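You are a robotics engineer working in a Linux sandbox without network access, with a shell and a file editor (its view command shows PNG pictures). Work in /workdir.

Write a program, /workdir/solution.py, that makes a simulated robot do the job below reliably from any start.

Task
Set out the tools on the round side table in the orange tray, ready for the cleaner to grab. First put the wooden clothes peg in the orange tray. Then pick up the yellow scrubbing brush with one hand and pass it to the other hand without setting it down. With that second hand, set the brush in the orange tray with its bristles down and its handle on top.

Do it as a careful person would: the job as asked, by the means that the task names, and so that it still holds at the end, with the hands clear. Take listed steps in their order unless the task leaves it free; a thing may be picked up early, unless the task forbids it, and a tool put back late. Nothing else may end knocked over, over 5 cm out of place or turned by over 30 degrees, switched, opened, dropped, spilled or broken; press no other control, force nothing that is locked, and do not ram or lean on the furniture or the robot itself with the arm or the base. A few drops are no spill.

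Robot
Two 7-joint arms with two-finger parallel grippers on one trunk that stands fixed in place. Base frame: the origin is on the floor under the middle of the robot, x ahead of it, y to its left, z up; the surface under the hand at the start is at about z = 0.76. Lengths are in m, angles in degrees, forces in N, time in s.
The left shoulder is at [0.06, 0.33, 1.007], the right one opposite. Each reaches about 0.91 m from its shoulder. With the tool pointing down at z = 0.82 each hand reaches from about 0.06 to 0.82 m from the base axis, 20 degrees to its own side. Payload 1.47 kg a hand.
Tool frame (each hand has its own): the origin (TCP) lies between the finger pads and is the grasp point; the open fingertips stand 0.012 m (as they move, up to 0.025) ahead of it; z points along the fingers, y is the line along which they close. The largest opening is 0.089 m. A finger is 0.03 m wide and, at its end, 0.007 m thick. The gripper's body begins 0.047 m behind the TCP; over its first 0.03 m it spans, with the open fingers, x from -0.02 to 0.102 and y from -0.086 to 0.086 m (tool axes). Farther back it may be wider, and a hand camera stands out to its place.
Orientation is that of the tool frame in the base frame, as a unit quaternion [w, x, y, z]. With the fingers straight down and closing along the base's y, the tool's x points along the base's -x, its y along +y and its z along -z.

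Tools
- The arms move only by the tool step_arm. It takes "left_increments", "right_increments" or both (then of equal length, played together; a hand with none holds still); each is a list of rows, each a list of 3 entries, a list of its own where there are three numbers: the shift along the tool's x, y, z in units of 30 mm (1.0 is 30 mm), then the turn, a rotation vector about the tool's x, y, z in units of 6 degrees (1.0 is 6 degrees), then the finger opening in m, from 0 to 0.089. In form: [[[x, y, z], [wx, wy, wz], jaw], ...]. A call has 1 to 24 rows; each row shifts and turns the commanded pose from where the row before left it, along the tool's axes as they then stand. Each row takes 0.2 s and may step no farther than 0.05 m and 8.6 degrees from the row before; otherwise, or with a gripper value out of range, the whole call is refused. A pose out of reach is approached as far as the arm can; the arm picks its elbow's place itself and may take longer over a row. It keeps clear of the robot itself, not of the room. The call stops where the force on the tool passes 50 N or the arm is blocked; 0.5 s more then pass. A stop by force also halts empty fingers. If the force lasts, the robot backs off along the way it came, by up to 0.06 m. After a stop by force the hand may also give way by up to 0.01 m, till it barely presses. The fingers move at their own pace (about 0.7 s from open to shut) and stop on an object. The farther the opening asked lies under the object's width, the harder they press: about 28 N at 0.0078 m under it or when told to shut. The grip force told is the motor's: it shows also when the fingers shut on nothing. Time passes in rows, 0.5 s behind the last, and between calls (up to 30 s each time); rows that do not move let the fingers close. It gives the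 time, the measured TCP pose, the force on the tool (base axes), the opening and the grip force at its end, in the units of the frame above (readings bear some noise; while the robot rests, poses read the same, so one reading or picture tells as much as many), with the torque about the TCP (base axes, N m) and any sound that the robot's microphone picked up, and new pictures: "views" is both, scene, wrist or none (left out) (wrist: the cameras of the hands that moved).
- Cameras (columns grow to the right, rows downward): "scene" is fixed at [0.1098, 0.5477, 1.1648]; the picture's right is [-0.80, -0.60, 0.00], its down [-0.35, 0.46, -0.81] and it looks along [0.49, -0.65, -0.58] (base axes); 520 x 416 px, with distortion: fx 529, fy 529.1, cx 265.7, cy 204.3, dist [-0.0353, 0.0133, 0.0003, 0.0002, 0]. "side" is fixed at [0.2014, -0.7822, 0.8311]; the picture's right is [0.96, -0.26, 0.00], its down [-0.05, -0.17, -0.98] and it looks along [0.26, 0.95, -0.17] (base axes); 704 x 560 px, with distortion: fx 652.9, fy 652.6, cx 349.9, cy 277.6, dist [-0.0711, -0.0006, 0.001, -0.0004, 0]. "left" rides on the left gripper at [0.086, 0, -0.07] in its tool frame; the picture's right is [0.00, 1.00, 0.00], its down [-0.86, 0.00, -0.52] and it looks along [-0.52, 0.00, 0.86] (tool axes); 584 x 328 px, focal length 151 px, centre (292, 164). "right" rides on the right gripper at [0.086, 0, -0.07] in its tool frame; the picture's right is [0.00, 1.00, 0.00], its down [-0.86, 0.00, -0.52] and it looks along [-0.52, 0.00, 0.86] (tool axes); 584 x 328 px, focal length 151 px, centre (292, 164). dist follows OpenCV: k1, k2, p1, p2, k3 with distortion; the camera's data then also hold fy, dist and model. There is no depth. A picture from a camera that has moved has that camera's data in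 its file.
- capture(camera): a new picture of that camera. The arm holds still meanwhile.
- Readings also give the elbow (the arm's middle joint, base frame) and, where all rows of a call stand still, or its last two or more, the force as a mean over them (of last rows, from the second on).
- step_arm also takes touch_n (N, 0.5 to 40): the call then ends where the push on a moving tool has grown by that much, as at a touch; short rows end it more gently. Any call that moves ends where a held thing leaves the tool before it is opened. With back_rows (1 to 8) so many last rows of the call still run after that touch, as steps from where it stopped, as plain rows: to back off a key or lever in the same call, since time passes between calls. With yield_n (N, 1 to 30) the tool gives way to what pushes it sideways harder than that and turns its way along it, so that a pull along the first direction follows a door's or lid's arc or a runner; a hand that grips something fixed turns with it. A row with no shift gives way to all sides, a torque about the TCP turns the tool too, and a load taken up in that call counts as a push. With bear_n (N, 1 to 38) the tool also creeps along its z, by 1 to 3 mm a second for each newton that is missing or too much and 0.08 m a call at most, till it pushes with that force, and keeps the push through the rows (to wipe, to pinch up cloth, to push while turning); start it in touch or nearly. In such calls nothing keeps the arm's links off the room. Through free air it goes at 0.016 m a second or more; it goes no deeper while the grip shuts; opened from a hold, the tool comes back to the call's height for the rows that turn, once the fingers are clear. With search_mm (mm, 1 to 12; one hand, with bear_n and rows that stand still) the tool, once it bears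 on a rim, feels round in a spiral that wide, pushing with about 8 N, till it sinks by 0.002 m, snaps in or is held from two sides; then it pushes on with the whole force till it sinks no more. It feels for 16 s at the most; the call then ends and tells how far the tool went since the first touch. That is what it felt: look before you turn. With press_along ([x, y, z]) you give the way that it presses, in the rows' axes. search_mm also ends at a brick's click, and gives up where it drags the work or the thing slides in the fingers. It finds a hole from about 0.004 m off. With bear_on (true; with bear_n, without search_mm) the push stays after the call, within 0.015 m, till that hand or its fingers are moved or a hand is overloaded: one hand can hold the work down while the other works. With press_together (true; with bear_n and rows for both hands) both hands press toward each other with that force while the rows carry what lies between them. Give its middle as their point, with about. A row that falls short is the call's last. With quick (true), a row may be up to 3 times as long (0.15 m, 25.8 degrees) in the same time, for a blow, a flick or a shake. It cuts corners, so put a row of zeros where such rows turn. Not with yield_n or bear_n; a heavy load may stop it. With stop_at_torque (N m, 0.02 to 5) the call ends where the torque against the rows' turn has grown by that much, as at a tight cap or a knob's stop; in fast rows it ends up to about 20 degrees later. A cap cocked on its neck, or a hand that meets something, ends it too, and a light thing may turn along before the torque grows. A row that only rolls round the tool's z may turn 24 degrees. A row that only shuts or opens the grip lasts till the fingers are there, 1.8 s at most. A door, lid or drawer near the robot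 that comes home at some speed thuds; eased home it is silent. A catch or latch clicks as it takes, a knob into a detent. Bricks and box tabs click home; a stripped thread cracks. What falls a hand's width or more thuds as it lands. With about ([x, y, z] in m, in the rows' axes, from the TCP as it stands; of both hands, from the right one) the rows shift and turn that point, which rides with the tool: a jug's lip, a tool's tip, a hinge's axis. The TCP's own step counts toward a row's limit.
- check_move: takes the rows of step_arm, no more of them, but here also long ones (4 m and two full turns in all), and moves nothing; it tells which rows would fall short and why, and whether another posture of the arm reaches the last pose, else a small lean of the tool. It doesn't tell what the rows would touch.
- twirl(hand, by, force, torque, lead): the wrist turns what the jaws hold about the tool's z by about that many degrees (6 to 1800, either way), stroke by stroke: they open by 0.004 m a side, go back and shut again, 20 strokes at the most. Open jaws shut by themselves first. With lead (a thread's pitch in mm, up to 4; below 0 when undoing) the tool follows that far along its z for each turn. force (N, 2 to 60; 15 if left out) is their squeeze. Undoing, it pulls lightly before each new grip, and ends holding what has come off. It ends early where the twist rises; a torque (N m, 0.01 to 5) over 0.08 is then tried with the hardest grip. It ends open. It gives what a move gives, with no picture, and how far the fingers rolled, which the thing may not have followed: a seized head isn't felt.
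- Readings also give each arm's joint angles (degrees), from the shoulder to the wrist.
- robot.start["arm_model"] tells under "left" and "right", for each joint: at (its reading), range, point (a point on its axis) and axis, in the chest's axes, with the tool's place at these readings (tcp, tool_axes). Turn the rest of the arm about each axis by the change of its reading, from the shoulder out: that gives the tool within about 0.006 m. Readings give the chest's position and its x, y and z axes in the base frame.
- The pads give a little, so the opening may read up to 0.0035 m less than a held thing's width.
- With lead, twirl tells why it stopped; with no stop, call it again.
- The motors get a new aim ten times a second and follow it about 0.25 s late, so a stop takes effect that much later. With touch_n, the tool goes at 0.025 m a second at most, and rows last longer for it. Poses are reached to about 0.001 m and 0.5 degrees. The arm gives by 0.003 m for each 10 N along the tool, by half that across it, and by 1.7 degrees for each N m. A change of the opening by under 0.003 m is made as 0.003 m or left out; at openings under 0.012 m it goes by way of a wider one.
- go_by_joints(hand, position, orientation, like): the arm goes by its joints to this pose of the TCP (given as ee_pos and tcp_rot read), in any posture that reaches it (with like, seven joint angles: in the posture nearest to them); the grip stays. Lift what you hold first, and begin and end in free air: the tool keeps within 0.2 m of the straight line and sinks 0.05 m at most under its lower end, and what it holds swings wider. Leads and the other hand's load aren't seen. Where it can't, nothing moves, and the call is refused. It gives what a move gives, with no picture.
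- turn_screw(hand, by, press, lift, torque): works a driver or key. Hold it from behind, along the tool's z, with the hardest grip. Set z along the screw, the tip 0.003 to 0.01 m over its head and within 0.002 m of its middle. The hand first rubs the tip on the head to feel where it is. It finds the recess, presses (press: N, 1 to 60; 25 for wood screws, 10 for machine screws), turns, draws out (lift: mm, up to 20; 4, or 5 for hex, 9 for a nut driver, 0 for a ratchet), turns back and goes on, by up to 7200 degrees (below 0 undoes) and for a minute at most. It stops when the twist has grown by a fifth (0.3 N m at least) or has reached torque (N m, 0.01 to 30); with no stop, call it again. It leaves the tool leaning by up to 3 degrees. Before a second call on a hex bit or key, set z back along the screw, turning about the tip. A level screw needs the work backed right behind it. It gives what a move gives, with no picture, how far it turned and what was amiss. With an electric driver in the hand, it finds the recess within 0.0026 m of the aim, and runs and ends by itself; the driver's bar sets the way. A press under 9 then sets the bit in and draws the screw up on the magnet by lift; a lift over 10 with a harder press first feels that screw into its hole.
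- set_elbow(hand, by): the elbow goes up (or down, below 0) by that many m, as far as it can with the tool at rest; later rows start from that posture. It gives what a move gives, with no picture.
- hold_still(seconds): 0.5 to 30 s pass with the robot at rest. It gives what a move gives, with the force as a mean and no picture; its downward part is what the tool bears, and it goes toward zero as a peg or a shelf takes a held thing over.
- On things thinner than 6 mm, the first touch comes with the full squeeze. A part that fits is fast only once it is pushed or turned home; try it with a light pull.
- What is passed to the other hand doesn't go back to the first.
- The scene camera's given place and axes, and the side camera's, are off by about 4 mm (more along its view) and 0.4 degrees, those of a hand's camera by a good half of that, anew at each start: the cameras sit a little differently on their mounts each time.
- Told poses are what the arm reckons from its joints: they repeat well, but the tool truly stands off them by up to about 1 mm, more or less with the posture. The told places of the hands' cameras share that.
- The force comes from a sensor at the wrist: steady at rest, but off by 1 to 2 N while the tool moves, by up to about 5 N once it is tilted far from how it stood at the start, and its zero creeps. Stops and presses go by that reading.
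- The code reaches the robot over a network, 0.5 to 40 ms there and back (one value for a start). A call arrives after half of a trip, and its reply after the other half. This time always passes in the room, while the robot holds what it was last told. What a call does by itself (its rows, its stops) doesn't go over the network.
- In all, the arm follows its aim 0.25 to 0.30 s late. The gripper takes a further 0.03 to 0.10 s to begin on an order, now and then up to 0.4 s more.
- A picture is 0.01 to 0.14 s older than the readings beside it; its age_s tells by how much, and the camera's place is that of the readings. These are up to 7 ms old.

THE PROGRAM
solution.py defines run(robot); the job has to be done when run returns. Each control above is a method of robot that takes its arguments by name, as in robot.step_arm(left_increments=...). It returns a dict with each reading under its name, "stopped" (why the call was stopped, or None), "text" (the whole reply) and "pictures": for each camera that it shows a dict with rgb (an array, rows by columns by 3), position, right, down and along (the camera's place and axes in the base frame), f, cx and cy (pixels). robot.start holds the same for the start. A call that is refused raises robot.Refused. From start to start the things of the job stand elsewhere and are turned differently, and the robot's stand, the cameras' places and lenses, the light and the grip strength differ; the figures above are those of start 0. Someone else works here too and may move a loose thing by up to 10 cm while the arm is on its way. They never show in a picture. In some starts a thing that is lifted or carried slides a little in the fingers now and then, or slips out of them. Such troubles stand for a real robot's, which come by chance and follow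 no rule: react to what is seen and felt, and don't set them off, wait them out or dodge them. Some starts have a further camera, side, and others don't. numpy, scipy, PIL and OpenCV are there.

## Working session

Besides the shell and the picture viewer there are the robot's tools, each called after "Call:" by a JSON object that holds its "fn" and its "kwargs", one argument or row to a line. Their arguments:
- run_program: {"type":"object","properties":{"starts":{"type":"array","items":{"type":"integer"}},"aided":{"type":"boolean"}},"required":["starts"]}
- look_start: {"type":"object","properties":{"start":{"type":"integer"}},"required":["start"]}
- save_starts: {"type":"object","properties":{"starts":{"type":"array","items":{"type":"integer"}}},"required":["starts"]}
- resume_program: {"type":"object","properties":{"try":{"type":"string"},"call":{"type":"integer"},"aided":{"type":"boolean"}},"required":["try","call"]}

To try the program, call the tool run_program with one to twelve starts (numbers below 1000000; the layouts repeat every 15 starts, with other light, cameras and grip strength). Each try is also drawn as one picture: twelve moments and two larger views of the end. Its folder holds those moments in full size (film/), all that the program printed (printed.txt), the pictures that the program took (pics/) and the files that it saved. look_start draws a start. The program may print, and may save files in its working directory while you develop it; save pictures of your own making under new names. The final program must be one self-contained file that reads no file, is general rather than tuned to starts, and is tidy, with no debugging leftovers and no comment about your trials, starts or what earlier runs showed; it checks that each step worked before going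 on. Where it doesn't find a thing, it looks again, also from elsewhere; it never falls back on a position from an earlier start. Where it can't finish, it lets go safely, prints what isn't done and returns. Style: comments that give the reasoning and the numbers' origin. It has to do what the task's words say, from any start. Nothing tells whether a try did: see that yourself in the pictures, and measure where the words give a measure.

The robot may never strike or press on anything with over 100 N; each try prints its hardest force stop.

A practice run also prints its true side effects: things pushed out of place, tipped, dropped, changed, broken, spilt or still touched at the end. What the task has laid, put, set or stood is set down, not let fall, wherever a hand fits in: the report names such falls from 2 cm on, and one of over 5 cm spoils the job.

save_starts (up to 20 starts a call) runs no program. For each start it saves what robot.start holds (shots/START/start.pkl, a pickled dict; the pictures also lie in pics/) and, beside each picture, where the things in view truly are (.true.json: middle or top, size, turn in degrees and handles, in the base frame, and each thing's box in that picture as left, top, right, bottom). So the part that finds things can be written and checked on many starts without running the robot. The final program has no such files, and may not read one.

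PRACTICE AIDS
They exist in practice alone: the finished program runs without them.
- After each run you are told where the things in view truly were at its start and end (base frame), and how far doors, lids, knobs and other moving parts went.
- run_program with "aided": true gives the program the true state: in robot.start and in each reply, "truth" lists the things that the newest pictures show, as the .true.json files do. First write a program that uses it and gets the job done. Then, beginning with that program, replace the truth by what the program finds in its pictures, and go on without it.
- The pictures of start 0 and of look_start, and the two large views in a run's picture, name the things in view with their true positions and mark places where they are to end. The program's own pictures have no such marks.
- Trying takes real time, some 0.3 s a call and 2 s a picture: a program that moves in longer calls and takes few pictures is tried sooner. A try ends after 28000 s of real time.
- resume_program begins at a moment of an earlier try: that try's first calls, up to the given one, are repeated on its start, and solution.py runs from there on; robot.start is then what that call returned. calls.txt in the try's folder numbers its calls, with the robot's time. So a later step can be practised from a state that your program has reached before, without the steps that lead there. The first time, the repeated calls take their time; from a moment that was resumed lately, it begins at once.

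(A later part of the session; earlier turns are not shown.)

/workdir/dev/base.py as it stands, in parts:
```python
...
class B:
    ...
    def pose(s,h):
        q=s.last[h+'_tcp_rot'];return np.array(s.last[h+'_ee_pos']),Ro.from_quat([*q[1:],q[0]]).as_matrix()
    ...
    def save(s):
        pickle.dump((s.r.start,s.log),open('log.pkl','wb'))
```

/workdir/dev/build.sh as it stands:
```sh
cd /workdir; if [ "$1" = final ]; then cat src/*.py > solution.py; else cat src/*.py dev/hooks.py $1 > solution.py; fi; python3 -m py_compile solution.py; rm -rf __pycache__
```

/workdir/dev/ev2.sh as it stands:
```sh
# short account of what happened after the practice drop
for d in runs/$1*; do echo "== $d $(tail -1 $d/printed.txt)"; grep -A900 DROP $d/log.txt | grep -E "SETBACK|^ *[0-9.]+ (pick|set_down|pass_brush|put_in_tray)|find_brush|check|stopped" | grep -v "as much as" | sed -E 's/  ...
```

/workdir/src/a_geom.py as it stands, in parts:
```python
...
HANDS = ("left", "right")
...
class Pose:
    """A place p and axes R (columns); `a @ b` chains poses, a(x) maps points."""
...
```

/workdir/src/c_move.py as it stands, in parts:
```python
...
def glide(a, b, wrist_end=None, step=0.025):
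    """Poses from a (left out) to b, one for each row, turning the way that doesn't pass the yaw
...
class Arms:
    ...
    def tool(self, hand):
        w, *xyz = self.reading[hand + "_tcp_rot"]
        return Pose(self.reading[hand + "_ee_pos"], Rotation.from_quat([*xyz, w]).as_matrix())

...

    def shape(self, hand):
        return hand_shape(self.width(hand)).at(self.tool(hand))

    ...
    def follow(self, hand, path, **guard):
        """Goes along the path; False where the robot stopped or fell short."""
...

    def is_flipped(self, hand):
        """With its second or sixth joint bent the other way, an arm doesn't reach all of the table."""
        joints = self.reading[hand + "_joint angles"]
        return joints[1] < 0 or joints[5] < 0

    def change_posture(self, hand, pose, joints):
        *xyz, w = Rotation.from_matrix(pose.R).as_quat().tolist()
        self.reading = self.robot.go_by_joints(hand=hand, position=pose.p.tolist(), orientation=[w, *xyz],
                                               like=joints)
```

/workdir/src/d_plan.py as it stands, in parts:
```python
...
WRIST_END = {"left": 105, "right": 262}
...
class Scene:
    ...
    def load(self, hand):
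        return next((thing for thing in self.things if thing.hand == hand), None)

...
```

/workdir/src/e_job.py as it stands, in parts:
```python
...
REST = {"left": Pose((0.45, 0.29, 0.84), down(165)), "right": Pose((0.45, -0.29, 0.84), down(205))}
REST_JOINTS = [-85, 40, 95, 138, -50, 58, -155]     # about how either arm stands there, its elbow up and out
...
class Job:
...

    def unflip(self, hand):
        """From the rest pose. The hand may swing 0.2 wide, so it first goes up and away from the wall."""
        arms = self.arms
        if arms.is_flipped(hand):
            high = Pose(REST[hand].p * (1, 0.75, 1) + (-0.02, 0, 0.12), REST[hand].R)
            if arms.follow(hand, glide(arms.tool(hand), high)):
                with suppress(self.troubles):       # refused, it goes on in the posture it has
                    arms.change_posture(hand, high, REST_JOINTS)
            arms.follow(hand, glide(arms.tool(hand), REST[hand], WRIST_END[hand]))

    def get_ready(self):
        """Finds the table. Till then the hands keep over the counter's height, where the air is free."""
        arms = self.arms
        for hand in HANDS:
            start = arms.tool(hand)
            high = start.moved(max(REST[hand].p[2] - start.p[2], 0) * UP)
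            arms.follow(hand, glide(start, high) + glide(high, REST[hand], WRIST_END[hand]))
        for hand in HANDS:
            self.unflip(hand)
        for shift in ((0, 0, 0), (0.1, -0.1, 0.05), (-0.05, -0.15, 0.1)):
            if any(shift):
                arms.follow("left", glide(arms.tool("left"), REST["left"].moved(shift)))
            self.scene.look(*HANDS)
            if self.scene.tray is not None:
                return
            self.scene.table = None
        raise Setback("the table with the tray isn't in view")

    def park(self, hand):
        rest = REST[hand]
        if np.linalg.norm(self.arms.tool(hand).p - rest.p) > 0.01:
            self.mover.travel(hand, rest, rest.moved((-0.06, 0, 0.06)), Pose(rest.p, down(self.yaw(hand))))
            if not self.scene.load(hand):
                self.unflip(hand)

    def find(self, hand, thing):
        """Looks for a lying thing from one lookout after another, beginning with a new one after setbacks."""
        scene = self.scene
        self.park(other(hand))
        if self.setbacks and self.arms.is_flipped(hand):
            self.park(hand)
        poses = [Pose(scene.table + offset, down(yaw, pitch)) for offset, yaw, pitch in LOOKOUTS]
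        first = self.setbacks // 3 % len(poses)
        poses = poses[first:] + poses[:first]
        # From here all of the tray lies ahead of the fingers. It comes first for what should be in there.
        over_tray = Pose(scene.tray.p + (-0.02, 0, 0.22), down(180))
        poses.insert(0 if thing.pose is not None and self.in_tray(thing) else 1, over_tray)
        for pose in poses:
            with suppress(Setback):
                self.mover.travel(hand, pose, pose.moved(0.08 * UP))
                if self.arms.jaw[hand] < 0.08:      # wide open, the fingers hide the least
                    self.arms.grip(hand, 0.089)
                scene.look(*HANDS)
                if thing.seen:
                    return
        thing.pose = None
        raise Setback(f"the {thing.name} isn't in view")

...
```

```bash
cd /workdir && echo "STEPS=6" > dev/f_short.py && sh dev/build.sh dev/f_short.py
```

```text
(no output)
```

Call:
{"fn": "run_program", "kwargs": {
  "starts": [123464,1001],
  "aided": true
}}

```text
start 123464: the program ran to its end; ended at 59 s after 222 calls; force stops 0; side effects: none; picture: runs/027_start123464/film.png
truly, at the start (base frame, m): clothes peg middle [0.47, -0.068, 0.526], turned -159.0 degrees; orange tray top [0.629, 0.135, 0.524], turned -57.0 degrees; scrubbing brush middle [0.551, -0.137, 0.563], turned -113.0 degrees; spray head middle [0.734, 0.091, 0.621], turned 62.0 degrees; clear spray bottle trigger middle [0.726, 0.075, 0.675], turned to -0.0 degrees (shut 0.0, open 20.0); plastic tray middle [0.629, 0.135, 0.543], turned -57.0 degrees; spray bottle middle [0.738, 0.098, 0.596], turned 62.0 degrees; round side table middle [0.642, 0.003, 0.261], turned -45.0 degrees
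truly, at the end (base frame, m): clothes peg middle [0.47, -0.068, 0.526], turned -159.0 degrees; orange tray top [0.629, 0.135, 0.524], turned -57.0 degrees; scrubbing brush middle [0.551, -0.137, 0.563], turned -113.0 degrees; spray head middle [0.734, 0.091, 0.621], turned 62.0 degrees; plastic tray middle [0.629, 0.135, 0.543], turned -57.0 degrees; clear spray bottle trigger middle [0.726, 0.075, 0.675], turned to -0.0 degrees (shut 0.0, open 20.0); spray bottle middle [0.738, 0.098, 0.596], turned 62.0 degrees
truly, parts that move: clear spray bottle trigger turns from 0 (shut) to 20 (open) degrees: -0 at the start, -0 to -0 on the way, -0 at the end
Setback: the left hand finds no clear way.
Setback: the left hand finds no clear way.
Setback: the left hand finds no clear way.
Setback: the left hand finds no clear way.
Setback: the left hand finds no clear way.
Setback: the left hand finds no clear way.
Not done: the peg isn't in the tray; the brush isn't in the tray; the brush wasn't passed to the other hand.

start 1001: the program ran to its end; ended at 121 s after 109 calls; force stops 0; side effects: none; picture: runs/027_start1001/film.png
truly, at the start (base frame, m): clothes peg middle [0.516, -0.059, 0.526], turned -155.0 degrees; orange tray top [0.664, 0.1, 0.524], turned -57.0 degrees; scrubbing brush middle [0.527, -0.152, 0.563], turned -144.0 degrees; spray head middle [0.769, 0.056, 0.621], turned 62.0 degrees; clear spray bottle trigger middle [0.76, 0.04, 0.675], turned to -0.0 degrees (shut 0.0, open 20.0); plastic tray middle [0.664, 0.1, 0.543], turned -57.0 degrees; spray bottle middle [0.773, 0.064, 0.596], turned 62.0 degrees; round side table middle [0.677, -0.032, 0.261], turned -45.0 degrees
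truly, at the end (base frame, m): clothes peg middle [0.676, 0.164, 0.529], turned 169.0 degrees; orange tray top [0.664, 0.1, 0.524], turned -57.0 degrees; scrubbing brush middle [0.639, 0.089, 0.566], turned -57.0 degrees; plastic tray middle [0.664, 0.1, 0.543], turned -57.0 degrees; spray head middle [0.769, 0.056, 0.621], turned 62.0 degrees; clear spray bottle trigger middle [0.76, 0.04, 0.675], turned to -0.0 degrees (shut 0.0, open 20.0)
truly, parts that move: clear spray bottle trigger turns from 0 (shut) to 20 (open) degrees: -0 at the start, -0 to -0 on the way, -0 at the end; floor bin lid turns from 0 (shut) to 98 (open) degrees: -0 at the start, -0 to -0 on the way, -0 at the end
Setback: the brush has moved.
Done.
```

```bash
cd /workdir && head -22 runs/027_start123464/log.txt | cut -c1-300; grep check runs/027_start123464/log.txt | sed -E 's/^ *[0-9.]+//; s/[0-9]+(\.[0-9]+)?/N/g' | sort | uniq -c | cut -c1-300; echo; grep -B22 -A6 "SETBACK" runs/027_start1001/log.txt | sed -E 's/ +/ /g' | cut -c1-130; sed -n 1,30p runs/026_start1001/calls.txt | tr '\n' ';'
```

```text
   1.8   #1 l 6 [450, 290, 840] y165 l0 w 88.8 F [0, 0, 0] [105, 16, -99, 143, 24, 42, 153] e 1.29 
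   4.0   #2 r 8 [449, -290, 840] y205 l0 w 88.8 F [0, 0, 0] [-88, 34, 95, 140, -45, 52, -166] e 1.25 
   4.0     find_table lr [0.64  0.004 0.521]
   4.0   view 0
   4.0     find_tray lr err[-2, 0, -22] y0 t0/0
   4.0     find_brush lr err[-2, 4, 0] y4 t0/0 m0.67
   4.0     find_peg lr err[1, 4, 0] y-1 t0/0 s0.60
   4.0 pick left peg
   8.6   #6 l 13 [499, 4, 721] y180 l0 w 88.8 F [0, 0, 0] [92, 70, -69, 104, 74, 66, 176] e 1.09 
   8.6   dock l c0.0 [500, 4, 721] y180 l0 jaw 0.089 room 115 cpu0.2
   8.6   view 1
   8.6     find_tray lr None
   8.6     refit_brush lr err[-2, 3, 0] y3 t0/0 m0.73
   8.6     find_brush lr err[-3, 3, 0] y3 t0/0 m0.72
   8.6     find_peg lr err[-1, 4, 0] y-0 t0/0 s0.80
   8.6   check left hand would fall short: row 1, 2, 3, 4, 5 (row 1: joint 7 at its end (1 is at the shoulder); short by 0.015 m and 3.0 degrees; another posture of the arm reaches the last pose)
   8.6   check left hand would fall short: row 1, 2, 3, 4, 5 (row 1: joint 7 at its end (1 is at the shoulder); short by 0.013 m and 3.0 degrees; another posture of the arm reaches the last pose)
   8.6   check left hand would fall short: row 1, 2, 3, 4, 5 (row 1: joint 7 at its end (1 is at the shoulder); short by 0.012 m and 3.0 degrees; another posture of the arm reaches the last pose)
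   8.6   check left hand would fall short: row 1, 2, 3, 4, 5 (row 1: joint 7 at its end (1 is at the shoulder); short by 0.011 m and 3.0 degrees; another posture of the arm reaches the last pose)
   8.6   check left hand would fall short: row 1, 2, 3, 4, 5 (row 1: joint 7 at its end (1 is at the shoulder); short by 0.016 m and 3.0 degrees; another posture of the arm reaches the last pose)
   8.6   check left hand would fall short: row 1, 2, 3, 4, 5 (row 1: joint 7 at its end (1 is at the shoulder); short by 0.011 m and 4.0 degrees; another posture of the arm reaches the last pose)
   8.6   check left hand would fall short: row 1, 2, 3, 4, 5, 6 (row 1: joint 7 at its end (1 is at the shoulder); short by 0.015 m and 3.0 degrees; another posture of the arm reaches the last pose)
     14    check left hand would fall short: row N, N, N (row N: joint N at its end (N is at the shoulder); short by N m and N degrees; another posture of the arm reaches the last pose)
     58    check left hand would fall short: row N, N, N, N (row N: joint N at its end (N is at the shoulder); short by N m and N degrees; another posture of the arm reaches the last pose)
     74    check left hand would fall short: row N, N, N, N, N (row N: joint N at its end (N is at the shoulder); short by N m and N degrees; another posture of the arm reaches the last pose)
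     18    check left hand would fall short: row N, N, N, N, N, N (row N: joint N at its end (N is at the shoulder); short by N m and N degrees; another posture of the arm reaches the last pose)
      4    check left hand would fall short: row N, N, N, N, N, N, N, N, N (row N: joint N at its end (N is at the shoulder); short by N m and N degrees; another posture of the arm reaches the last pose)
     14    check left hand would fall short: row N, N, N, N, N, N, N, N, N, N, N, N, N, N, N, N, N (row N: joint N at its end (N is at the shoulder); short by N m and N degrees; another posture of the arm reaches the last pose)
      2    check left hand would fall short: row N, N, N, N, N, N, N, N, N, N, N, N, N, N, N, N, N, N, N (row N: joint N at its end (N is at the shoulder); short by N m and N degrees; another posture of the arm reaches the last pose)
      8    check left hand would fall short: row N, N, N, N, N, N, N, N, N, N, N, N, N, N, N, N, N, N, N, N (row N: joint N at its end (N is at the shoulder); short by N m and N degrees; another posture of the arm reaches the last pose)

 2.8 #1 l 11 [449, 289, 839] y165 l0 w 88.9 F [0, 0, 0] [-95, 14, 101, 143, -20, 41, -174] e 1.29 
 5.4 #2 r 9 [450, -290, 840] y205 l0 w 88.9 F [0, 0, 0] [-90, 22, 96, 142, -32, 45, -176] e 1.28 
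 5.4 find_table lr [ 0.676 -0.036 0.521]
 5.4 view 0
 5.4 find_tray lr err[-3, 1, -22] y0 t0/0
 5.4 find_brush lr err[-2, -3, 0] y0 t0/0 m0.92
 5.4 find_peg lr err[-4, -3, 0] y0 t0/0 s0.73
 5.4 pick left peg
 10.1 #6 l 15 [536, -36, 721] y180 l0 w 88.9 F [0, 0, 0] [6, 54, 39, 92, -42, 50, -118] e 1.15 
 10.1 dock l c0.0 [536, -36, 721] y180 l0 jaw 0.089 room 108 cpu0.2
 10.1 view 1
 10.1 find_tray lr err[-3, 1, -22] y1 t0/0
 10.1 refit_brush lr err[-3, -3, 0] y1 t0/0 m0.97
 10.1 find_peg lr err[-5, -2, 0] y-0 t0/0 s0.85
 12.4 #10 l 5 [498, -67, 639] y205 l0 w 88.9 F [0, 0, 0] [16, 61, 30, 92, -43, 40, -88] e 1.11 
 12.4 dock l c1.1 [498, -67, 548] y205 l0 jaw 0.028 room 6 cpu0.2
 12.4 view 2
 12.4 refit_brush l err[-86, 46, 0] y2 t0/0 m-0.67
 13.2 #12 l 1 [498, -67, 639] y205 l0 w 88.9 F [0, 0, 0] [16, 60, 30, 92, -43, 40, -88] e 1.11 
 13.2 SETBACK the brush has moved
 13.2 pick left peg
 15.0 #14 l 5 [536, -36, 721] y180 l0 w 88.9 F [0, 0, 0] [6, 54, 39, 93, -42, 49, -118] e 1.15 
 15.0 dock l c0.0 [536, -36, 721] y180 l0 jaw 0.089 room 108 cpu0.2
 15.0 view 3
 15.0 find_tray lr err[-3, 1, -22] y1 t0/0
 15.0 refit_brush lr err[-67, 45, 0] y1 t0/0 m-0.88
1 2.8 s step_arm;2 5.4 s step_arm;3 5.4 s capture;4 5.4 s capture;5 6.4 s check_move;6 10.0 s step_arm;7 10.0 s capture;8 10.1 s capture;9 10.6 s check_move;10 12.1 s step_arm;11 12.1 s capture;12 12.4 s check_move;13 13.2 s step_arm;14 14.5 s step_arm;15 17.1 s step_arm;16 17.1 s capture;17 19.6 s step_arm;18 21.1 s step_arm;19 21.3 s check_move;20 23.0 s step_arm;21 24.8 s step_arm;22 24.8 s capture;23 24.8 s capture;24 26.0 s check_move;25 28.1 s step_arm;26 28.1 s capture;27 28.4 s check_move;28 29.2 s step_arm;29 30.4 s step_arm;30 32.9 s step_arm;
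```

```bash
cd /workdir && cat > dev/post.py <<'EOF'
import glob,pickle,sys,numpy as np
rows=[]
for f in glob.glob('shots/*/start.pkl'):
    s=int(f.split('/')[1]);d=pickle.load(open(f,'rb'))
    for h in('left','right'):
        rows.append((s,h,np.round(d[h+'_joint angles']).astype(int),np.round(d[h+'_elbow'],2),np.round(d[h+'_ee_pos'],2)))
lo=int(sys.argv[1]) if len(sys.argv)>1 else 0
ok=[r for r in rows if r[2][1]>0 and r[2][2]>0 and r[2][5]>0]
print(len(rows)//2,'starts; usual',len(ok),np.min([r[2] for r in ok],0),np.max([r[2] for r in ok],0))
for r in sorted(rows,key=lambda r:r[0]):
    if r[0]>=lo and not(r[2][1]>0 and r[2][2]>0 and r[2][5]>0):print(r[0],r[1][0],r[2].tolist(),r[3].tolist(),r[4].tolist())
EOF
python3 dev/post.py; python3 - <<'EOF'
import glob,re,numpy as np
R={'l':[],'r':[]};A={'l':[],'r':[]}
for f in glob.glob('/workdir/runs/0[12]*/log.txt'):
    for l in open(f):
        m=re.search(r'#\d+ ([lr]) \d+ \[(.*?)\] y(\d+) l(\d+) .* \[(.*?)\] e ',l)
        if not m:continue
        p=np.array(eval(m[2]));j=np.array(eval(m[5]))
        if '123464' in f:continue
        if j[1]>0 and j[5]>0:
            A[m[1]].append(j)
            if abs(abs(p)-(450,290,840)).max()<4:R[m[1]].append(j)
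for h in 'lr':
    print(h,'rest',len(R[h]),np.percentile(R[h],(0,2,50,98,100),axis=0).astype(int).tolist())
    print(h,'all',len(A[h]),np.percentile(A[h],(0,1,50,99,100),axis=0).astype(int).tolist())
import pickle
d=pickle.load(open('/workdir/shots/0/start.pkl','rb'))
print([j['range'] for j in d['arm_model']['left']['joints']] if 'joints' in d['arm_model']['left'] else d['arm_model']['left'].keys())
EOF
python3 -c "
import json;print(open('/workdir/runs/027_start123464/log.txt').read()[:0])"; du -sh shots runs | tr '\n' ' '; df -h /workdir | tail -1
```

```text
60 starts; usual 104 [ -59    8   23   96  -54   22 -165] [   4   50   71  154   -9   62 -135]
1 l [-21, 29, 44, 128, 144, -35, 49] [0.24, 0.36, 1.25] [0.39, 0.26, 0.76]
3 l [47, -16, -26, 164, -14, 31, -147] [0.05, 0.37, 1.3] [0.33, 0.21, 0.8]
11 r [38, -3, -11, 159, -1, 24, -152] [0.09, -0.32, 1.3] [0.35, -0.18, 0.77]
12 l [46, -17, -24, 163, -12, 33, -147] [0.05, 0.37, 1.3] [0.33, 0.21, 0.81]
20 l [-27, 51, 45, 97, 135, -52, 37] [0.3, 0.41, 1.16] [0.52, 0.32, 0.75]
33 l [45, -22, -23, 162, -13, 40, -146] [0.03, 0.39, 1.3] [0.33, 0.21, 0.84]
35 l [47, -9, -21, 159, -7, 29, -148] [0.08, 0.34, 1.3] [0.35, 0.18, 0.8]
38 l [45, -22, -21, 159, -11, 42, -146] [0.03, 0.39, 1.3] [0.34, 0.2, 0.85]
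39 l [23, 0, 4, 160, 0, 20, -153] [0.11, 0.31, 1.3] [0.34, 0.19, 0.76]
41 r [61, -19, -38, 159, -20, 38, -140] [0.06, -0.4, 1.3] [0.34, -0.19, 0.82]
42 l [58, -16, -39, 164, -20, 31, -142] [0.07, 0.38, 1.3] [0.33, 0.21, 0.8]
46 l [50, -12, -30, 165, -13, 26, -147] [0.07, 0.36, 1.3] [0.33, 0.21, 0.78]
51 l [47, -10, -22, 159, -7, 30, -148] [0.07, 0.34, 1.3] [0.35, 0.19, 0.8]
51 r [54, -10, -22, 149, -6, 41, -144] [0.07, -0.34, 1.3] [0.37, -0.14, 0.85]
52 l [59, -13, -36, 161, -15, 31, -143] [0.07, 0.37, 1.3] [0.34, 0.2, 0.8]
58 l [48, -7, -22, 159, -6, 27, -149] [0.08, 0.33, 1.3] [0.35, 0.18, 0.79]
l rest 362 [[-100, 12, 94, 136, -72, 41, -176], [-97, 13, 94, 137, -66, 41, -175], [-89, 27, 95, 141, -37, 48, -161], [-83, 63, 102, 143, -19, 75, -142], [-81, 73, 103, 148, -18, 84, -99]]
l all 2798 [[-104, 12, -16, 26, -146, 1, -176], [-96, 13, 2, 55, -108, 4, -175], [-9, 61, 41, 102, -47, 42, -113], [40, 104, 117, 143, 4, 75, 90], [56, 108, 118, 154, 18, 95, 120]]
r rest 189 [[-91, 22, 94, 136, -69, 45, -176], [-91, 22, 94, 137, -67, 45, -176], [-87, 35, 95, 140, -46, 53, -165], [-82, 65, 97, 142, -32, 76, -151], [-82, 68, 98, 142, -31, 79, -151]]
r all 1454 [[-107, 1, -14, 22, -175, 1, -176], [-91, 22, 0, 52, -152, 3, -175], [-6, 50, 33, 120, -69, 40, -96], [51, 81, 98, 143, -14, 91, 59], [60, 92, 119, 148, 5, 101, 72]]
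dict_keys(['at', 'range', 'point', 'axis', 'slides', 'tcp', 'tool_axes'])

250M	shots 3.7G	runs /dev/vda        252G  5.4G   76G   7% /
```

Call:
{"fn": "save_starts", "kwargs": {
  "starts": [123464,300,301,302,303,304,305,306,307,308,309,310,311,312,313,314,315,316,317,318]
}}

```text
shots/123464: start.pkl, pics/000_scene.true.json, pics/000_right.true.json, pics/000_left.true.json, pics/000_side.true.json
shots/300: start.pkl, pics/000_scene.true.json, pics/000_right.true.json, pics/000_left.true.json, pics/000_side.true.json
shots/301: start.pkl, pics/000_scene.true.json, pics/000_right.true.json, pics/000_left.true.json, pics/000_side.true.json
shots/302: start.pkl, pics/000_scene.true.json, pics/000_right.true.json, pics/000_left.true.json, pics/000_side.true.json
shots/303: start.pkl, pics/000_scene.true.json, pics/000_right.true.json, pics/000_left.true.json, pics/000_side.true.json
shots/304: start.pkl, pics/000_scene.true.json, pics/000_right.true.json, pics/000_left.true.json, pics/000_side.true.json
shots/305: start.pkl, pics/000_scene.true.json, pics/000_right.true.json, pics/000_left.true.json, pics/000_side.true.json
shots/306: start.pkl, pics/000_scene.true.json, pics/000_right.true.json, pics/000_left.true.json, pics/000_side.true.json
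shots/307: start.pkl, pics/000_scene.true.json, pics/000_right.true.json, pics/000_left.true.json, pics/000_side.true.json
shots/308: start.pkl, pics/000_scene.true.json, pics/000_right.true.json, pics/000_left.true.json, pics/000_side.true.json
shots/309: start.pkl, pics/000_scene.true.json, pics/000_right.true.json, pics/000_left.true.json, pics/000_side.true.json
shots/310: start.pkl, pics/000_scene.true.json, pics/000_right.true.json, pics/000_left.true.json, pics/000_side.true.json
shots/311: start.pkl, pics/000_scene.true.json, pics/000_right.true.json, pics/000_left.true.json, pics/000_side.true.json
shots/312: start.pkl, pics/000_scene.true.json, pics/000_right.true.json, pics/000_left.true.json, pics/000_side.true.json
shots/313: start.pkl, pics/000_scene.true.json, pics/000_right.true.json, pics/000_left.true.json, pics/000_side.true.json
shots/314: start.pkl, pics/000_scene.true.json, pics/000_right.true.json, pics/000_left.true.json, pics/000_side.true.json
shots/315: start.pkl, pics/000_scene.true.json, pics/000_right.true.json, pics/000_left.true.json, pics/000_side.true.json
shots/316: start.pkl, pics/000_scene.true.json, pics/000_right.true.json, pics/000_left.true.json, pics/000_side.true.json
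shots/317: start.pkl, pics/000_scene.true.json, pics/000_right.true.json, pics/000_left.true.json, pics/000_side.true.json
shots/318: start.pkl, pics/000_scene.true.json, pics/000_right.true.json, pics/000_left.true.json, pics/000_side.true.json
```

```bash
cd /workdir && python3 dev/post.py 300; python3 - <<'EOF'
import pickle,numpy as np
d=pickle.load(open('/workdir/shots/0/start.pkl','rb'))
for h in('left','right'):print(h,np.round(d['arm_model'][h]['range']).astype(int).tolist())
EOF
grep -h -B2 -A3 "^ *[0-9.]*   #[0-9]* [lr] 0 " runs/0[12]*/log.txt | grep "#" | sed -E 's/ +/ /g; s/w [0-9.]+ F \[[^]]*\]//' | cut -c1-100 | head -24; ls dev/*.py | tr '\n' ' '
```

```text
80 starts; usual 137 [ -60    8   21   96  -54   22 -165] [   4   50   71  154   -9   62 -135]
300 r [59, -18, -31, 154, -14, 43, -141] [0.06, -0.39, 1.3] [0.35, -0.17, 0.85]
303 l [86, -30, -79, 154, -46, 43, -134] [0.1, 0.47, 1.27] [0.38, 0.26, 0.8]
307 l [49, -10, -25, 161, -9, 28, -148] [0.07, 0.35, 1.3] [0.34, 0.2, 0.79]
312 l [50, -10, -28, 164, -11, 26, -148] [0.07, 0.35, 1.3] [0.33, 0.21, 0.78]
316 l [45, -25, -23, 161, -14, 43, -146] [0.02, 0.4, 1.29] [0.33, 0.21, 0.85]
318 l [49, -8, -25, 161, -8, 26, -149] [0.08, 0.34, 1.3] [0.34, 0.19, 0.78]
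123464 l [60, 34, -62, 116, 39, 53, 157] [0.19, 0.19, 1.23] [0.57, 0.3, 0.83]
left [[-175, 175], [-116, 118], [-175, 175], [-3, 181], [-175, 175], [-95, 178], [-175, 175]]
right [[-175, 175], [-116, 118], [-175, 175], [-3, 181], [-175, 175], [-95, 178], [-175, 175]]
 4.1 #2 r 8 [450, -290, 840] y205 l0  [-90, 22, 96, 142, -32, 46, -175] e 1.28 
 5.9 #3 l 6 [429, 217, 960] y165 l0  [-31, 23, 62, 102, 158, -68, 23] e 1.27 
 11.0 #4 l 0 [430, 218, 960] y165 l0  [-89, 39, 118, 132, -36, 72, -148] e 1.25 
 12.7 #5 l 6 [449, 290, 840] y165 l0  [-86, 38, 94, 140, -49, 56, -153] e 1.24 
 5.8 #2 r 8 [450, -290, 840] y205 l0  [-82, 65, 97, 137, -67, 76, -151] e 1.14 
 7.5 #3 l 6 [429, 218, 960] y165 l0  [74, -26, -51, 133, -22, 65, -160] e 1.28 
 11.8 #4 l 0 [430, 217, 960] y165 l0  [-89, 39, 118, 132, -36, 72, -148] e 1.25 
 13.5 #5 l 6 [449, 290, 840] y165 l0  [-86, 38, 94, 140, -48, 56, -153] e 1.24 
 6.0 #2 r 12 [449, -290, 840] y205 l0  [-83, 62, 97, 138, -66, 73, -152] e 1.15 
 7.8 #3 l 6 [429, 217, 960] y165 l0  [76, -27, -52, 133, -23, 66, -158] e 1.28 
 12.0 #4 l 0 [430, 218, 960] y165 l0  [-89, 39, 118, 132, -36, 73, -148] e 1.25 
 13.8 #5 l 6 [449, 289, 839] y165 l0  [-86, 39, 94, 140, -49, 56, -153] e 1.24 
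 5.2 #2 r 10 [450, -290, 840] y205 l0  [-90, 22, 96, 142, -32, 45, -175] e 1.28 
 7.0 #3 l 6 [429, 218, 960] y165 l0  [74, -26, -51, 134, -22, 65, -160] e 1.28 
 11.2 #4 l 0 [430, 218, 960] y165 l0  [-89, 39, 118, 132, -36, 72, -148] e 1.25 
 13.0 #5 l 6 [449, 290, 840] y165 l0  [-86, 38, 94, 140, -49, 56, -153] e 1.24 
 4.6 #2 r 9 [449, -290, 839] y205 l0  [-90, 22, 96, 142, -32, 45, -175] e 1.28 
 6.4 #3 l 6 [429, 218, 960] y165 l0  [76, -27, -53, 133, -23, 66, -159] e 1.28 
 10.7 #4 l 0 [430, 218, 960] y165 l0  [-89, 39, 117, 132, -36, 73, -148] e 1.25 
 12.5 #5 l 6 [449, 289, 840] y165 l0  [-86, 38, 94, 140, -48, 55, -153] e 1.24 
 4.5 #2 r 8 [450, -290, 839] y205 l0  [-90, 22, 96, 142, -32, 45, -175] e 1.28 
 6.3 #3 l 6 [429, 217, 961] y165 l0  [76, -27, -52, 133, -23, 66, -159] e 1.28 
 10.6 #4 l 0 [430, 218, 960] y165 l0  [-89, 39, 118, 132, -36, 73, -148] e 1.25 
 12.3 #5 l 6 [450, 290, 839] y165 l0  [-86, 39, 94, 140, -49, 56, -153] e 1.24 
dev/base.py dev/col.py dev/ev.py dev/evb.py dev/evb2.py dev/evh.py dev/evh2.py dev/evm.py dev/evpeg.py dev/evt.py dev/evtop.py dev/exp1.py dev/f_block.py dev/f_drop.py dev/f_pegdrop.py dev/f_short.py dev/f_top.py dev/final_v1.py dev/final_v2.py dev/fitshape.py dev/fitshape2.py dev/grip.py dev/hooks.py dev/lib.py dev/lst.py dev/mc.py dev/mc2.py dev/mont.py dev/post.py dev/room.py dev/slides.py dev/summ.py dev/t.py dev/tunepeg.py dev/tunepeg2.py dev/vw.py 
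```

```bash
cd /workdir && python3 - <<'EOF'
def sub(p,a,b):
    s=open(p).read();assert s.count(a)==1,(p,a,s.count(a));open(p,'w').write(s.replace(a,b))
p='src/c_move.py'
sub(p,'''    def is_flipped(self, hand):
        """With its second or sixth joint bent the other way, an arm doesn't reach all of the table."""
        joints = self.reading[hand + "_joint angles"]
        return joints[1] < 0 or joints[5] < 0

''','')
sub(p,'''    def shape(self, hand):
''','''    def joints(self, hand):
        return np.array(self.reading[hand + "_joint angles"], float)

    def shape(self, hand):
''')
p='src/e_job.py'
sub(p,'''    def unflip(self, hand):
        """From the rest pose. The hand may swing 0.2 wide, so it first goes up and away from the wall."""
        arms = self.arms
        if arms.is_flipped(hand):
            high = Pose(REST[hand].p * (1, 0.75, 1) + (-0.02, 0, 0.12), REST[hand].R)
            if arms.follow(hand, glide(arms.tool(hand), high)):
                with suppress(self.troubles):       # refused, it goes on in the posture it has
                    arms.change_posture(hand, high, REST_JOINTS)
            arms.follow(hand, glide(arms.tool(hand), REST[hand], WRIST_END[hand]))
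''','''    def straighten(self, hand):
        """Gives an arm at rest its usual posture. In another, with the elbow inward or a joint bent
        the other way, it doesn't reach all of the table."""
        arms = self.arms
        if np.abs(arms.joints(hand) - REST_JOINTS).max() < 60:      # the elbow's free swing makes up to 35
            return
        # The hand may swing 0.2 wide, so it first goes up and away from the wall.
        high = Pose(REST[hand].p * (1, 0.75, 1) + (-0.02, 0, 0.12), REST[hand].R)
        arms.follow(hand, glide(arms.tool(hand), Pose(high.p, arms.tool(hand).R)))
        if np.linalg.norm(arms.tool(hand).p - high.p) < 0.03:
            with suppress(self.troubles):       # refused, it goes on in the posture it has
                arms.change_posture(hand, high, REST_JOINTS)
        arms.follow(hand, glide(arms.tool(hand), REST[hand], WRIST_END[hand]))
''')
sub(p,'''        for hand in HANDS:
            self.unflip(hand)
''','''        for hand in HANDS:
            self.straighten(hand)
''')
sub(p,'''            if not self.scene.load(hand):
                self.unflip(hand)
''','''        if not self.scene.load(hand):
            self.straighten(hand)
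''')
sub(p,'''        if self.setbacks and self.arms.is_flipped(hand):
            self.park(hand)
''','''        if self.setbacks >= 3:      # the arm's posture may be at fault
            self.park(hand)
''')
EOF
sh dev/build.sh dev/f_short.py; python3 - <<'EOF'
from PIL import Image
import glob
d='/workdir/runs/026_start1001/pics/'
fs=[d+n for n in('011_left.png','016_left.png','022_left.png','026_left.png')]
im=Image.new('RGB',(2*500,2*400))
for k,f in enumerate(fs):
    im.paste(Image.open(f).convert('RGB').crop((167,40,417,240)).resize((500,400),Image.LANCZOS),(k%2*500,k//2*400))
im.save('/workdir/dev/m1.png')
EOF
```

```text
Traceback (most recent call last):
  File "<stdin>", line 7, in <module>
FileNotFoundError: [Errno 2] No such file or directory: '/workdir/runs/026_start1001/pics/011_left.png'
```

View /workdir/dev/m1.png

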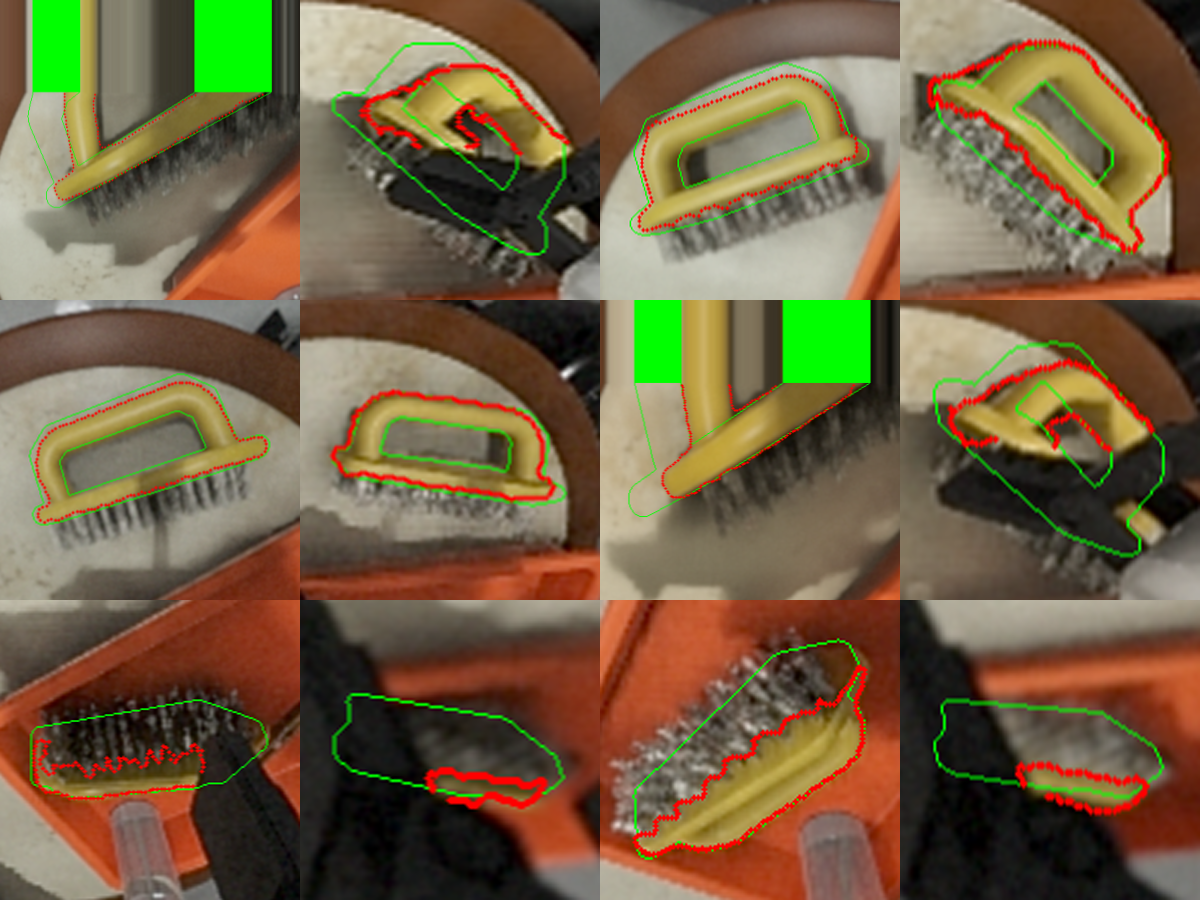

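Call:
{"fn": "run_program", "kwargs": {
  "starts": [123464,303,300],
  "aided": true
}}

```text
start 123464: the program ran to its end; ended at 139 s after 104 calls; force stops 0; side effects: none; picture: runs/029_start123464/film.png
truly, at the start (base frame, m): clothes peg middle [0.47, -0.068, 0.526], turned -159.0 degrees; orange tray top [0.629, 0.135, 0.524], turned -57.0 degrees; scrubbing brush middle [0.551, -0.137, 0.563], turned -113.0 degrees; spray head middle [0.734, 0.091, 0.621], turned 62.0 degrees; clear spray bottle trigger middle [0.726, 0.075, 0.675], turned to -0.0 degrees (shut 0.0, open 20.0); plastic tray middle [0.629, 0.135, 0.543], turned -57.0 degrees; spray bottle middle [0.738, 0.098, 0.596], turned 62.0 degrees; round side table middle [0.642, 0.003, 0.261], turned -45.0 degrees
truly, at the end (base frame, m): clothes peg middle [0.645, 0.196, 0.529], turned 153.0 degrees; orange tray top [0.629, 0.135, 0.524], turned -57.0 degrees; scrubbing brush middle [0.618, 0.124, 0.566], turned 124.0 degrees; spray head middle [0.734, 0.091, 0.621], turned 62.0 degrees; plastic tray middle [0.629, 0.135, 0.543], turned -57.0 degrees; clear spray bottle trigger middle [0.726, 0.075, 0.675], turned to -0.0 degrees (shut 0.0, open 20.0); spray bottle middle [0.738, 0.098, 0.596], turned 62.0 degrees
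truly, parts that move: clear spray bottle trigger turns from 0 (shut) to 20 (open) degrees: -0 at the start, -0 to -0 on the way, -0 at the end; floor bin lid turns from 0 (shut) to 98 (open) degrees: -0 at the start, -0 to -0 on the way, -0 at the end
Done.

start 303: the program ran to its end; ended at 135 s after 113 calls; force stops 0; side effects: none; picture: runs/029_start303/film.png
truly, at the start (base frame, m): clothes peg middle [0.429, 0.042, 0.526], turned -94.0 degrees; orange tray top [0.589, 0.175, 0.524], turned -57.0 degrees; scrubbing brush middle [0.481, -0.064, 0.563], turned 42.0 degrees; plastic tray middle [0.589, 0.175, 0.543], turned -57.0 degrees; spray head middle [0.694, 0.131, 0.621], turned 62.0 degrees; clear spray bottle trigger middle [0.685, 0.115, 0.675], turned to -0.0 degrees (shut 0.0, open 20.0); spray bottle middle [0.698, 0.139, 0.596], turned 62.0 degrees; round side table middle [0.602, 0.043, 0.261], turned -45.0 degrees
truly, at the end (base frame, m): clothes peg middle [0.597, 0.242, 0.529], turned -86.0 degrees; orange tray top [0.589, 0.175, 0.524], turned -57.0 degrees; scrubbing brush middle [0.568, 0.162, 0.566], turned 123.0 degrees; spray head middle [0.694, 0.131, 0.621], turned 62.0 degrees; clear spray bottle trigger middle [0.685, 0.115, 0.675], turned to -0.0 degrees (shut 0.0, open 20.0); plastic tray middle [0.589, 0.175, 0.543], turned -57.0 degrees; spray bottle middle [0.698, 0.139, 0.596], turned 62.0 degrees
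truly, parts that move: clear spray bottle trigger turns from 0 (shut) to 20 (open) degrees: -0 at the start, -0 to -0 on the way, -0 at the end; floor bin lid turns from 0 (shut) to 98 (open) degrees: -0 at the start, -0 to -0 on the way, -0 at the end
Setback: the brush has moved.
Done.

start 300: the program ran to its end; ended at 137 s after 113 calls; force stops 0; side effects: none; picture: runs/029_start300/film.png
truly, at the start (base frame, m): clothes peg middle [0.372, -0.044, 0.526], turned -107.0 degrees; orange tray top [0.59, 0.103, 0.524], turned -57.0 degrees; scrubbing brush middle [0.519, -0.139, 0.563], turned 158.0 degrees; spray head middle [0.695, 0.06, 0.621], turned 62.0 degrees; clear spray bottle trigger middle [0.686, 0.044, 0.675], turned to -0.0 degrees (shut 0.0, open 20.0); plastic tray middle [0.59, 0.103, 0.543], turned -57.0 degrees; spray bottle middle [0.699, 0.067, 0.596], turned 62.0 degrees
truly, at the end (base frame, m): clothes peg middle [0.609, 0.168, 0.529], turned -71.0 degrees; orange tray top [0.59, 0.103, 0.524], turned -57.0 degrees; scrubbing brush middle [0.564, 0.089, 0.566], turned -57.0 degrees; spray head middle [0.695, 0.06, 0.621], turned 62.0 degrees; clear spray bottle trigger middle [0.686, 0.044, 0.675], turned to -0.0 degrees (shut 0.0, open 20.0); plastic tray middle [0.59, 0.103, 0.543], turned -57.0 degrees; spray bottle middle [0.699, 0.067, 0.596], turned 62.0 degrees
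truly, parts that move: clear spray bottle trigger turns from 0 (shut) to 20 (open) degrees: -0 at the start, -0 to -0 on the way, -0 at the end; floor bin lid turns from 0 (shut) to 98 (open) degrees: -0 at the start, -0 to -0 on the way, -0 at the end
Setback: the peg has moved.
Done.
```

```bash
cd /workdir && for s in 123464 303 300; do grep "#" runs/029_start$s/log.txt | head -6 | sed -E 's/ +/ /g; s/w [0-9.]+ F \[[^]]*\]//' | cut -c1-120 | grep -B1 -A1 " [lr] 0 "; done; python3 dev/summ.py 029; ls runs/026_start1001/pics/*left.png | head -8 | xargs -n1 basename | tr '\n' ' '; python3 - <<'EOF'
from PIL import Image
import glob
fs=sorted(glob.glob('/workdir/runs/026_start1001/pics/*left.png'))[3:7]
im=Image.new('RGB',(2*450,2*360))
for k,f in enumerate(fs):
    im.paste(Image.open(f).convert('RGB').crop((167,40,417,240)).resize((450,360),Image.LANCZOS),(k%2*450,k//2*360))
im.save('/workdir/dev/m2.png');print(fs)
EOF
```

```text
 6.5 #3 l 6 [430, 219, 960] y165 l0  [128, 34, -120, 133, 31, 69, 156] e 1.26 
 14.2 #4 l 0 [431, 217, 960] y165 l0  [-89, 39, 117, 131, -36, 73, -148] e 1.25 
 16.0 #5 l 6 [449, 290, 839] y165 l0  [-87, 38, 94, 140, -49, 55, -153] e 1.24 
 5.4 #3 l 6 [430, 219, 962] y165 l0  [88, -36, -60, 132, -33, 71, -151] e 1.26 
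 10.0 #4 l 0 [430, 218, 960] y165 l0  [-89, 39, 117, 132, -36, 73, -148] e 1.25 
 11.8 #5 l 6 [450, 290, 840] y165 l0  [-87, 38, 94, 140, -49, 55, -153] e 1.24 
 6.2 #3 r 6 [429, -218, 960] y205 l0  [85, -33, -59, 133, -30, 69, -163] e 1.27 
 10.6 #4 r 0 [430, -218, 960] y205 l0  [-88, 40, 117, 132, -37, 74, -157] e 1.24 
 12.4 #5 r 6 [450, -290, 839] y205 l0  [-86, 41, 94, 139, -51, 57, -162] e 1.23 
029_start300 137.1 peg:13mm,y-2,t0/0,s0.7@12.4 [29.0 the peg has moved] peg:9mm,y2,t0/0,s0.61@84.2 peg:8mm,y3,t0/0,s0.61@84.2 peg:8mm,y1,t0/0,s0.47@89.7
029_start303 135.0 peg:9mm,y2,t0/0,s0.52@11.8 peg:5mm,y-8,t0/0,s0.64@57.3 peg:5mm,y-8,t0/0,s0.65@57.3 low _brush -0.73@67.7 [68.8 the brush has moved] low _brush -0.48@72.2 peg:4mm,y-8,t0/0,s0.64@72.2 peg:4mm,y-8,t0/0,s0.64@72.2 room3@pickb room3@pickb peg:8mm,y1,t0/0,s0.57@88.6 peg:9mm,y0,t0/0,s0.86@131.4
029_start123464 138.7 _brush:8mm,y1,t0/0,s0.82@30.1 peg:8mm,y4,t0/0,s0.46@56.1 held_brush:8mm,y-0,t5/4,s0.73@89.5 peg:148mm,y-21,t0/0,s0.59@89.5
000_left.png 004_left.png 008_left.png 013_left.png 019_left.png 026_left.png 031_left.png 036_left.png ['/workdir/runs/026_start1001/pics/013_left.png', '/workdir/runs/026_start1001/pics/019_left.png', '/workdir/runs/026_start1001/pics/026_left.png', '/workdir/runs/026_start1001/pics/031_left.png']
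```

View /workdir/dev/m2.png

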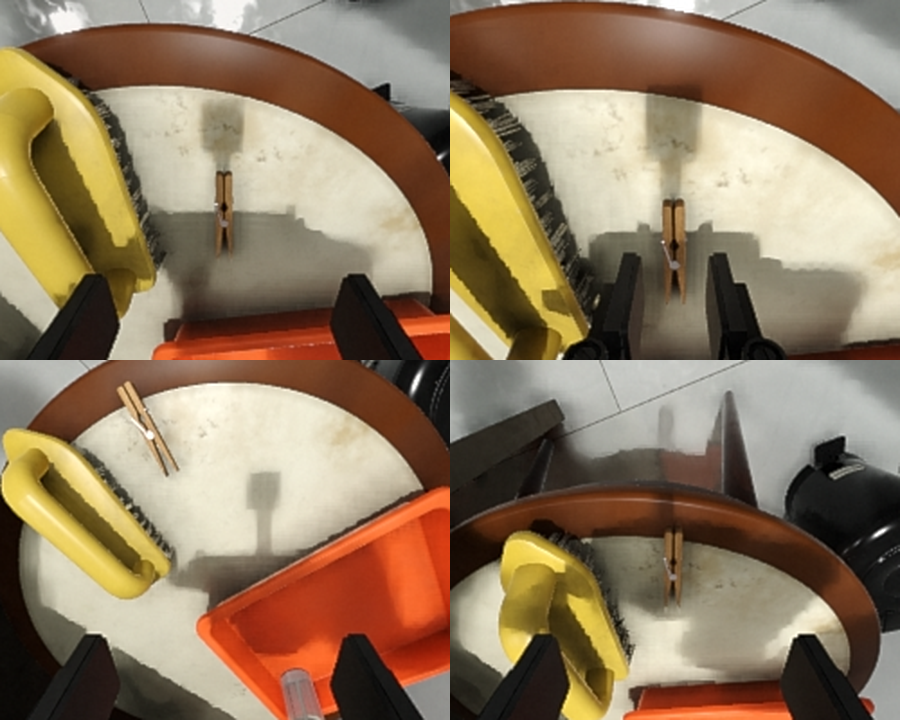

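```bash
cd /workdir && grep -E "find_peg|view|pass_b|put_in" runs/029_start123464/log.txt | awk '$1>=56' | sed -E 's/ +/ /g' | cut -c1-70 | tr '\n' '|'; echo; cat dev/vw.py | head -30; echo; echo "all large peg errors that counted as seen:"; for r in 01 02; do python3 dev/summ.py $r | grep -oE "^[0-9a-z_]+|peg:[0-9]{2,3}mm[^ ]*" | awk '/^0/{n=$0;next}{split($0,a,/[:m]/); if(a[2]>25)print n,$0}'; done
```

```text
 56.1 view 8| 56.1 find_peg lr err[-8, 6, 0] y4 t0/0 s0.46| 56.1 find_peg lr err[-6, 5, 0] y4 t0/0 s0.45| 62.3 view 9| 67.4 view 10| 69.9 view 11| 72.1 pass_brush| 72.1 view 12| 72.1 find_peg lr err[-11, 6, 0] y0 t0/0 s0.43| 72.1 find_peg lr err[-15, 8, 0] y1 t0/0 s0.43| 80.9 view 13| 80.9 find_peg lr err[-7, 4, 0] y0 t0/0 s0.21| 80.9 find_peg lr err[-11, 6, 0] y1 t0/0 s0.21| 84.0 view 14| 84.0 find_peg lr err[-12, 7, 0] y2 t0/0 s0.20| 84.0 find_peg lr err[-8, 5, 0] y2 t0/0 s0.20| 89.5 view 15| 89.5 find_peg lr err[3, 4, 0] y-31 t0/0 s0.20| 89.5 find_peg lr err[-28, -148, 0] y-21 t0/0 s0.59| 100.8 put_in_tray brush| 100.8 view 16| 100.8 find_peg lr err[-22, -130, 0] y-33 t0/0 s0.00| 116.7 view 17| 116.7 find_peg lr err[-35, -174, 0] y5 t0/0 s0.01| 134.3 view 18| 134.3 find_peg lr err[-36, -174, 0] y4 t0/0 s0.01| 134.3 find_peg lr err[-4, 1, 0] y2 t0/0 s0.85|
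import sys,pickle,glob;sys.path.insert(0,'dev')
exec(''.join(open(f).read() for f in sorted(glob.glob('src/*.py'))))
np.set_printoptions(suppress=True,linewidth=200)
def tool(s,h):
    q=s[h+'_tcp_rot'];return Pose(s[h+'_ee_pos'],Rotation.from_quat([*q[1:],q[0]]).as_matrix())
def views_of(s):
    rb=hand_shape(s['left_grip_width']).at(tool(s,'left'))+hand_shape(s['right_grip_width']).at(tool(s,'right'))
    return [View(c,p,rb,s['gains'].get(c,(1,1,1))) for c,p in s['pictures'].items()]
def loadrun(r): return pickle.load(open(glob.glob(f'runs/{r}/views.pkl')[0],'rb'))
if __name__=='__main__':
    # vw.py mask name run:view:cam ...
    mask,name=sys.argv[1:3];ims=[]
    for a in sys.argv[3:]:
        r,k,c=a.split(':');s=loadrun(r)[int(k)];v=[v for v in views_of(s) if v.hand[0]==c][0]
        im=np.ascontiguousarray(s['pictures'][v.hand]['rgb'][:,:,2::-1]);m=cv2.cvtColor(np.uint8(getattr(v,mask)*255),cv2.COLOR_GRAY2BGR)
        if name=='all':ims.append(np.hstack([im,m]));continue
        t=[t for n,t in s['truth'].items() if name in n][0];P=np.array(t['centre']);px=v.project(P[None])[0]
        h=max(20,int((.06 if name=='peg' else .12)*v.f/((P-v.origin)@v.axes[2])));f=lambda i:cv2.resize(cv2.getRectSubPix(i,(2*h,2*h),tuple(map(float,px))),(260,260),interpolation=cv2.INTER_CUBIC)
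        ims.append(np.vstack([f(im),f(m)]))
    if name=='all':out=np.vstack(ims)
    else:
        while len(ims)>6 and len(ims)%6:ims.append(ims[0]*0)
        out=np.vstack([np.hstack(ims[i:i+6]) for i in range(0,len(ims),6)])
    cv2.imwrite('dev/m1.png',out)

all large peg errors that counted as seen:
011_start0 peg:134mm,y-85,t0/0,s0.62@108.5
011_start11 peg:219mm,y-42,t0/0,s0.6@80.1
011_start14 peg:206mm,y-50,t0/0,s0.66@76.0
011_start14 peg:93mm,y-16,t0/0,s0.78@104.6
015_start136 peg:102mm,y-53,t0/0,s0.59@98.6
015_start136 peg:155mm,y-30,t0/0,s0.5@156.3
017_start142 peg:434mm,y64,t0/0,s0.55@113.5
019_start150 peg:175mm,y20,t0/0,s0.47@138.9
029_start123464 peg:148mm,y-21,t0/0,s0.59@89.5
```

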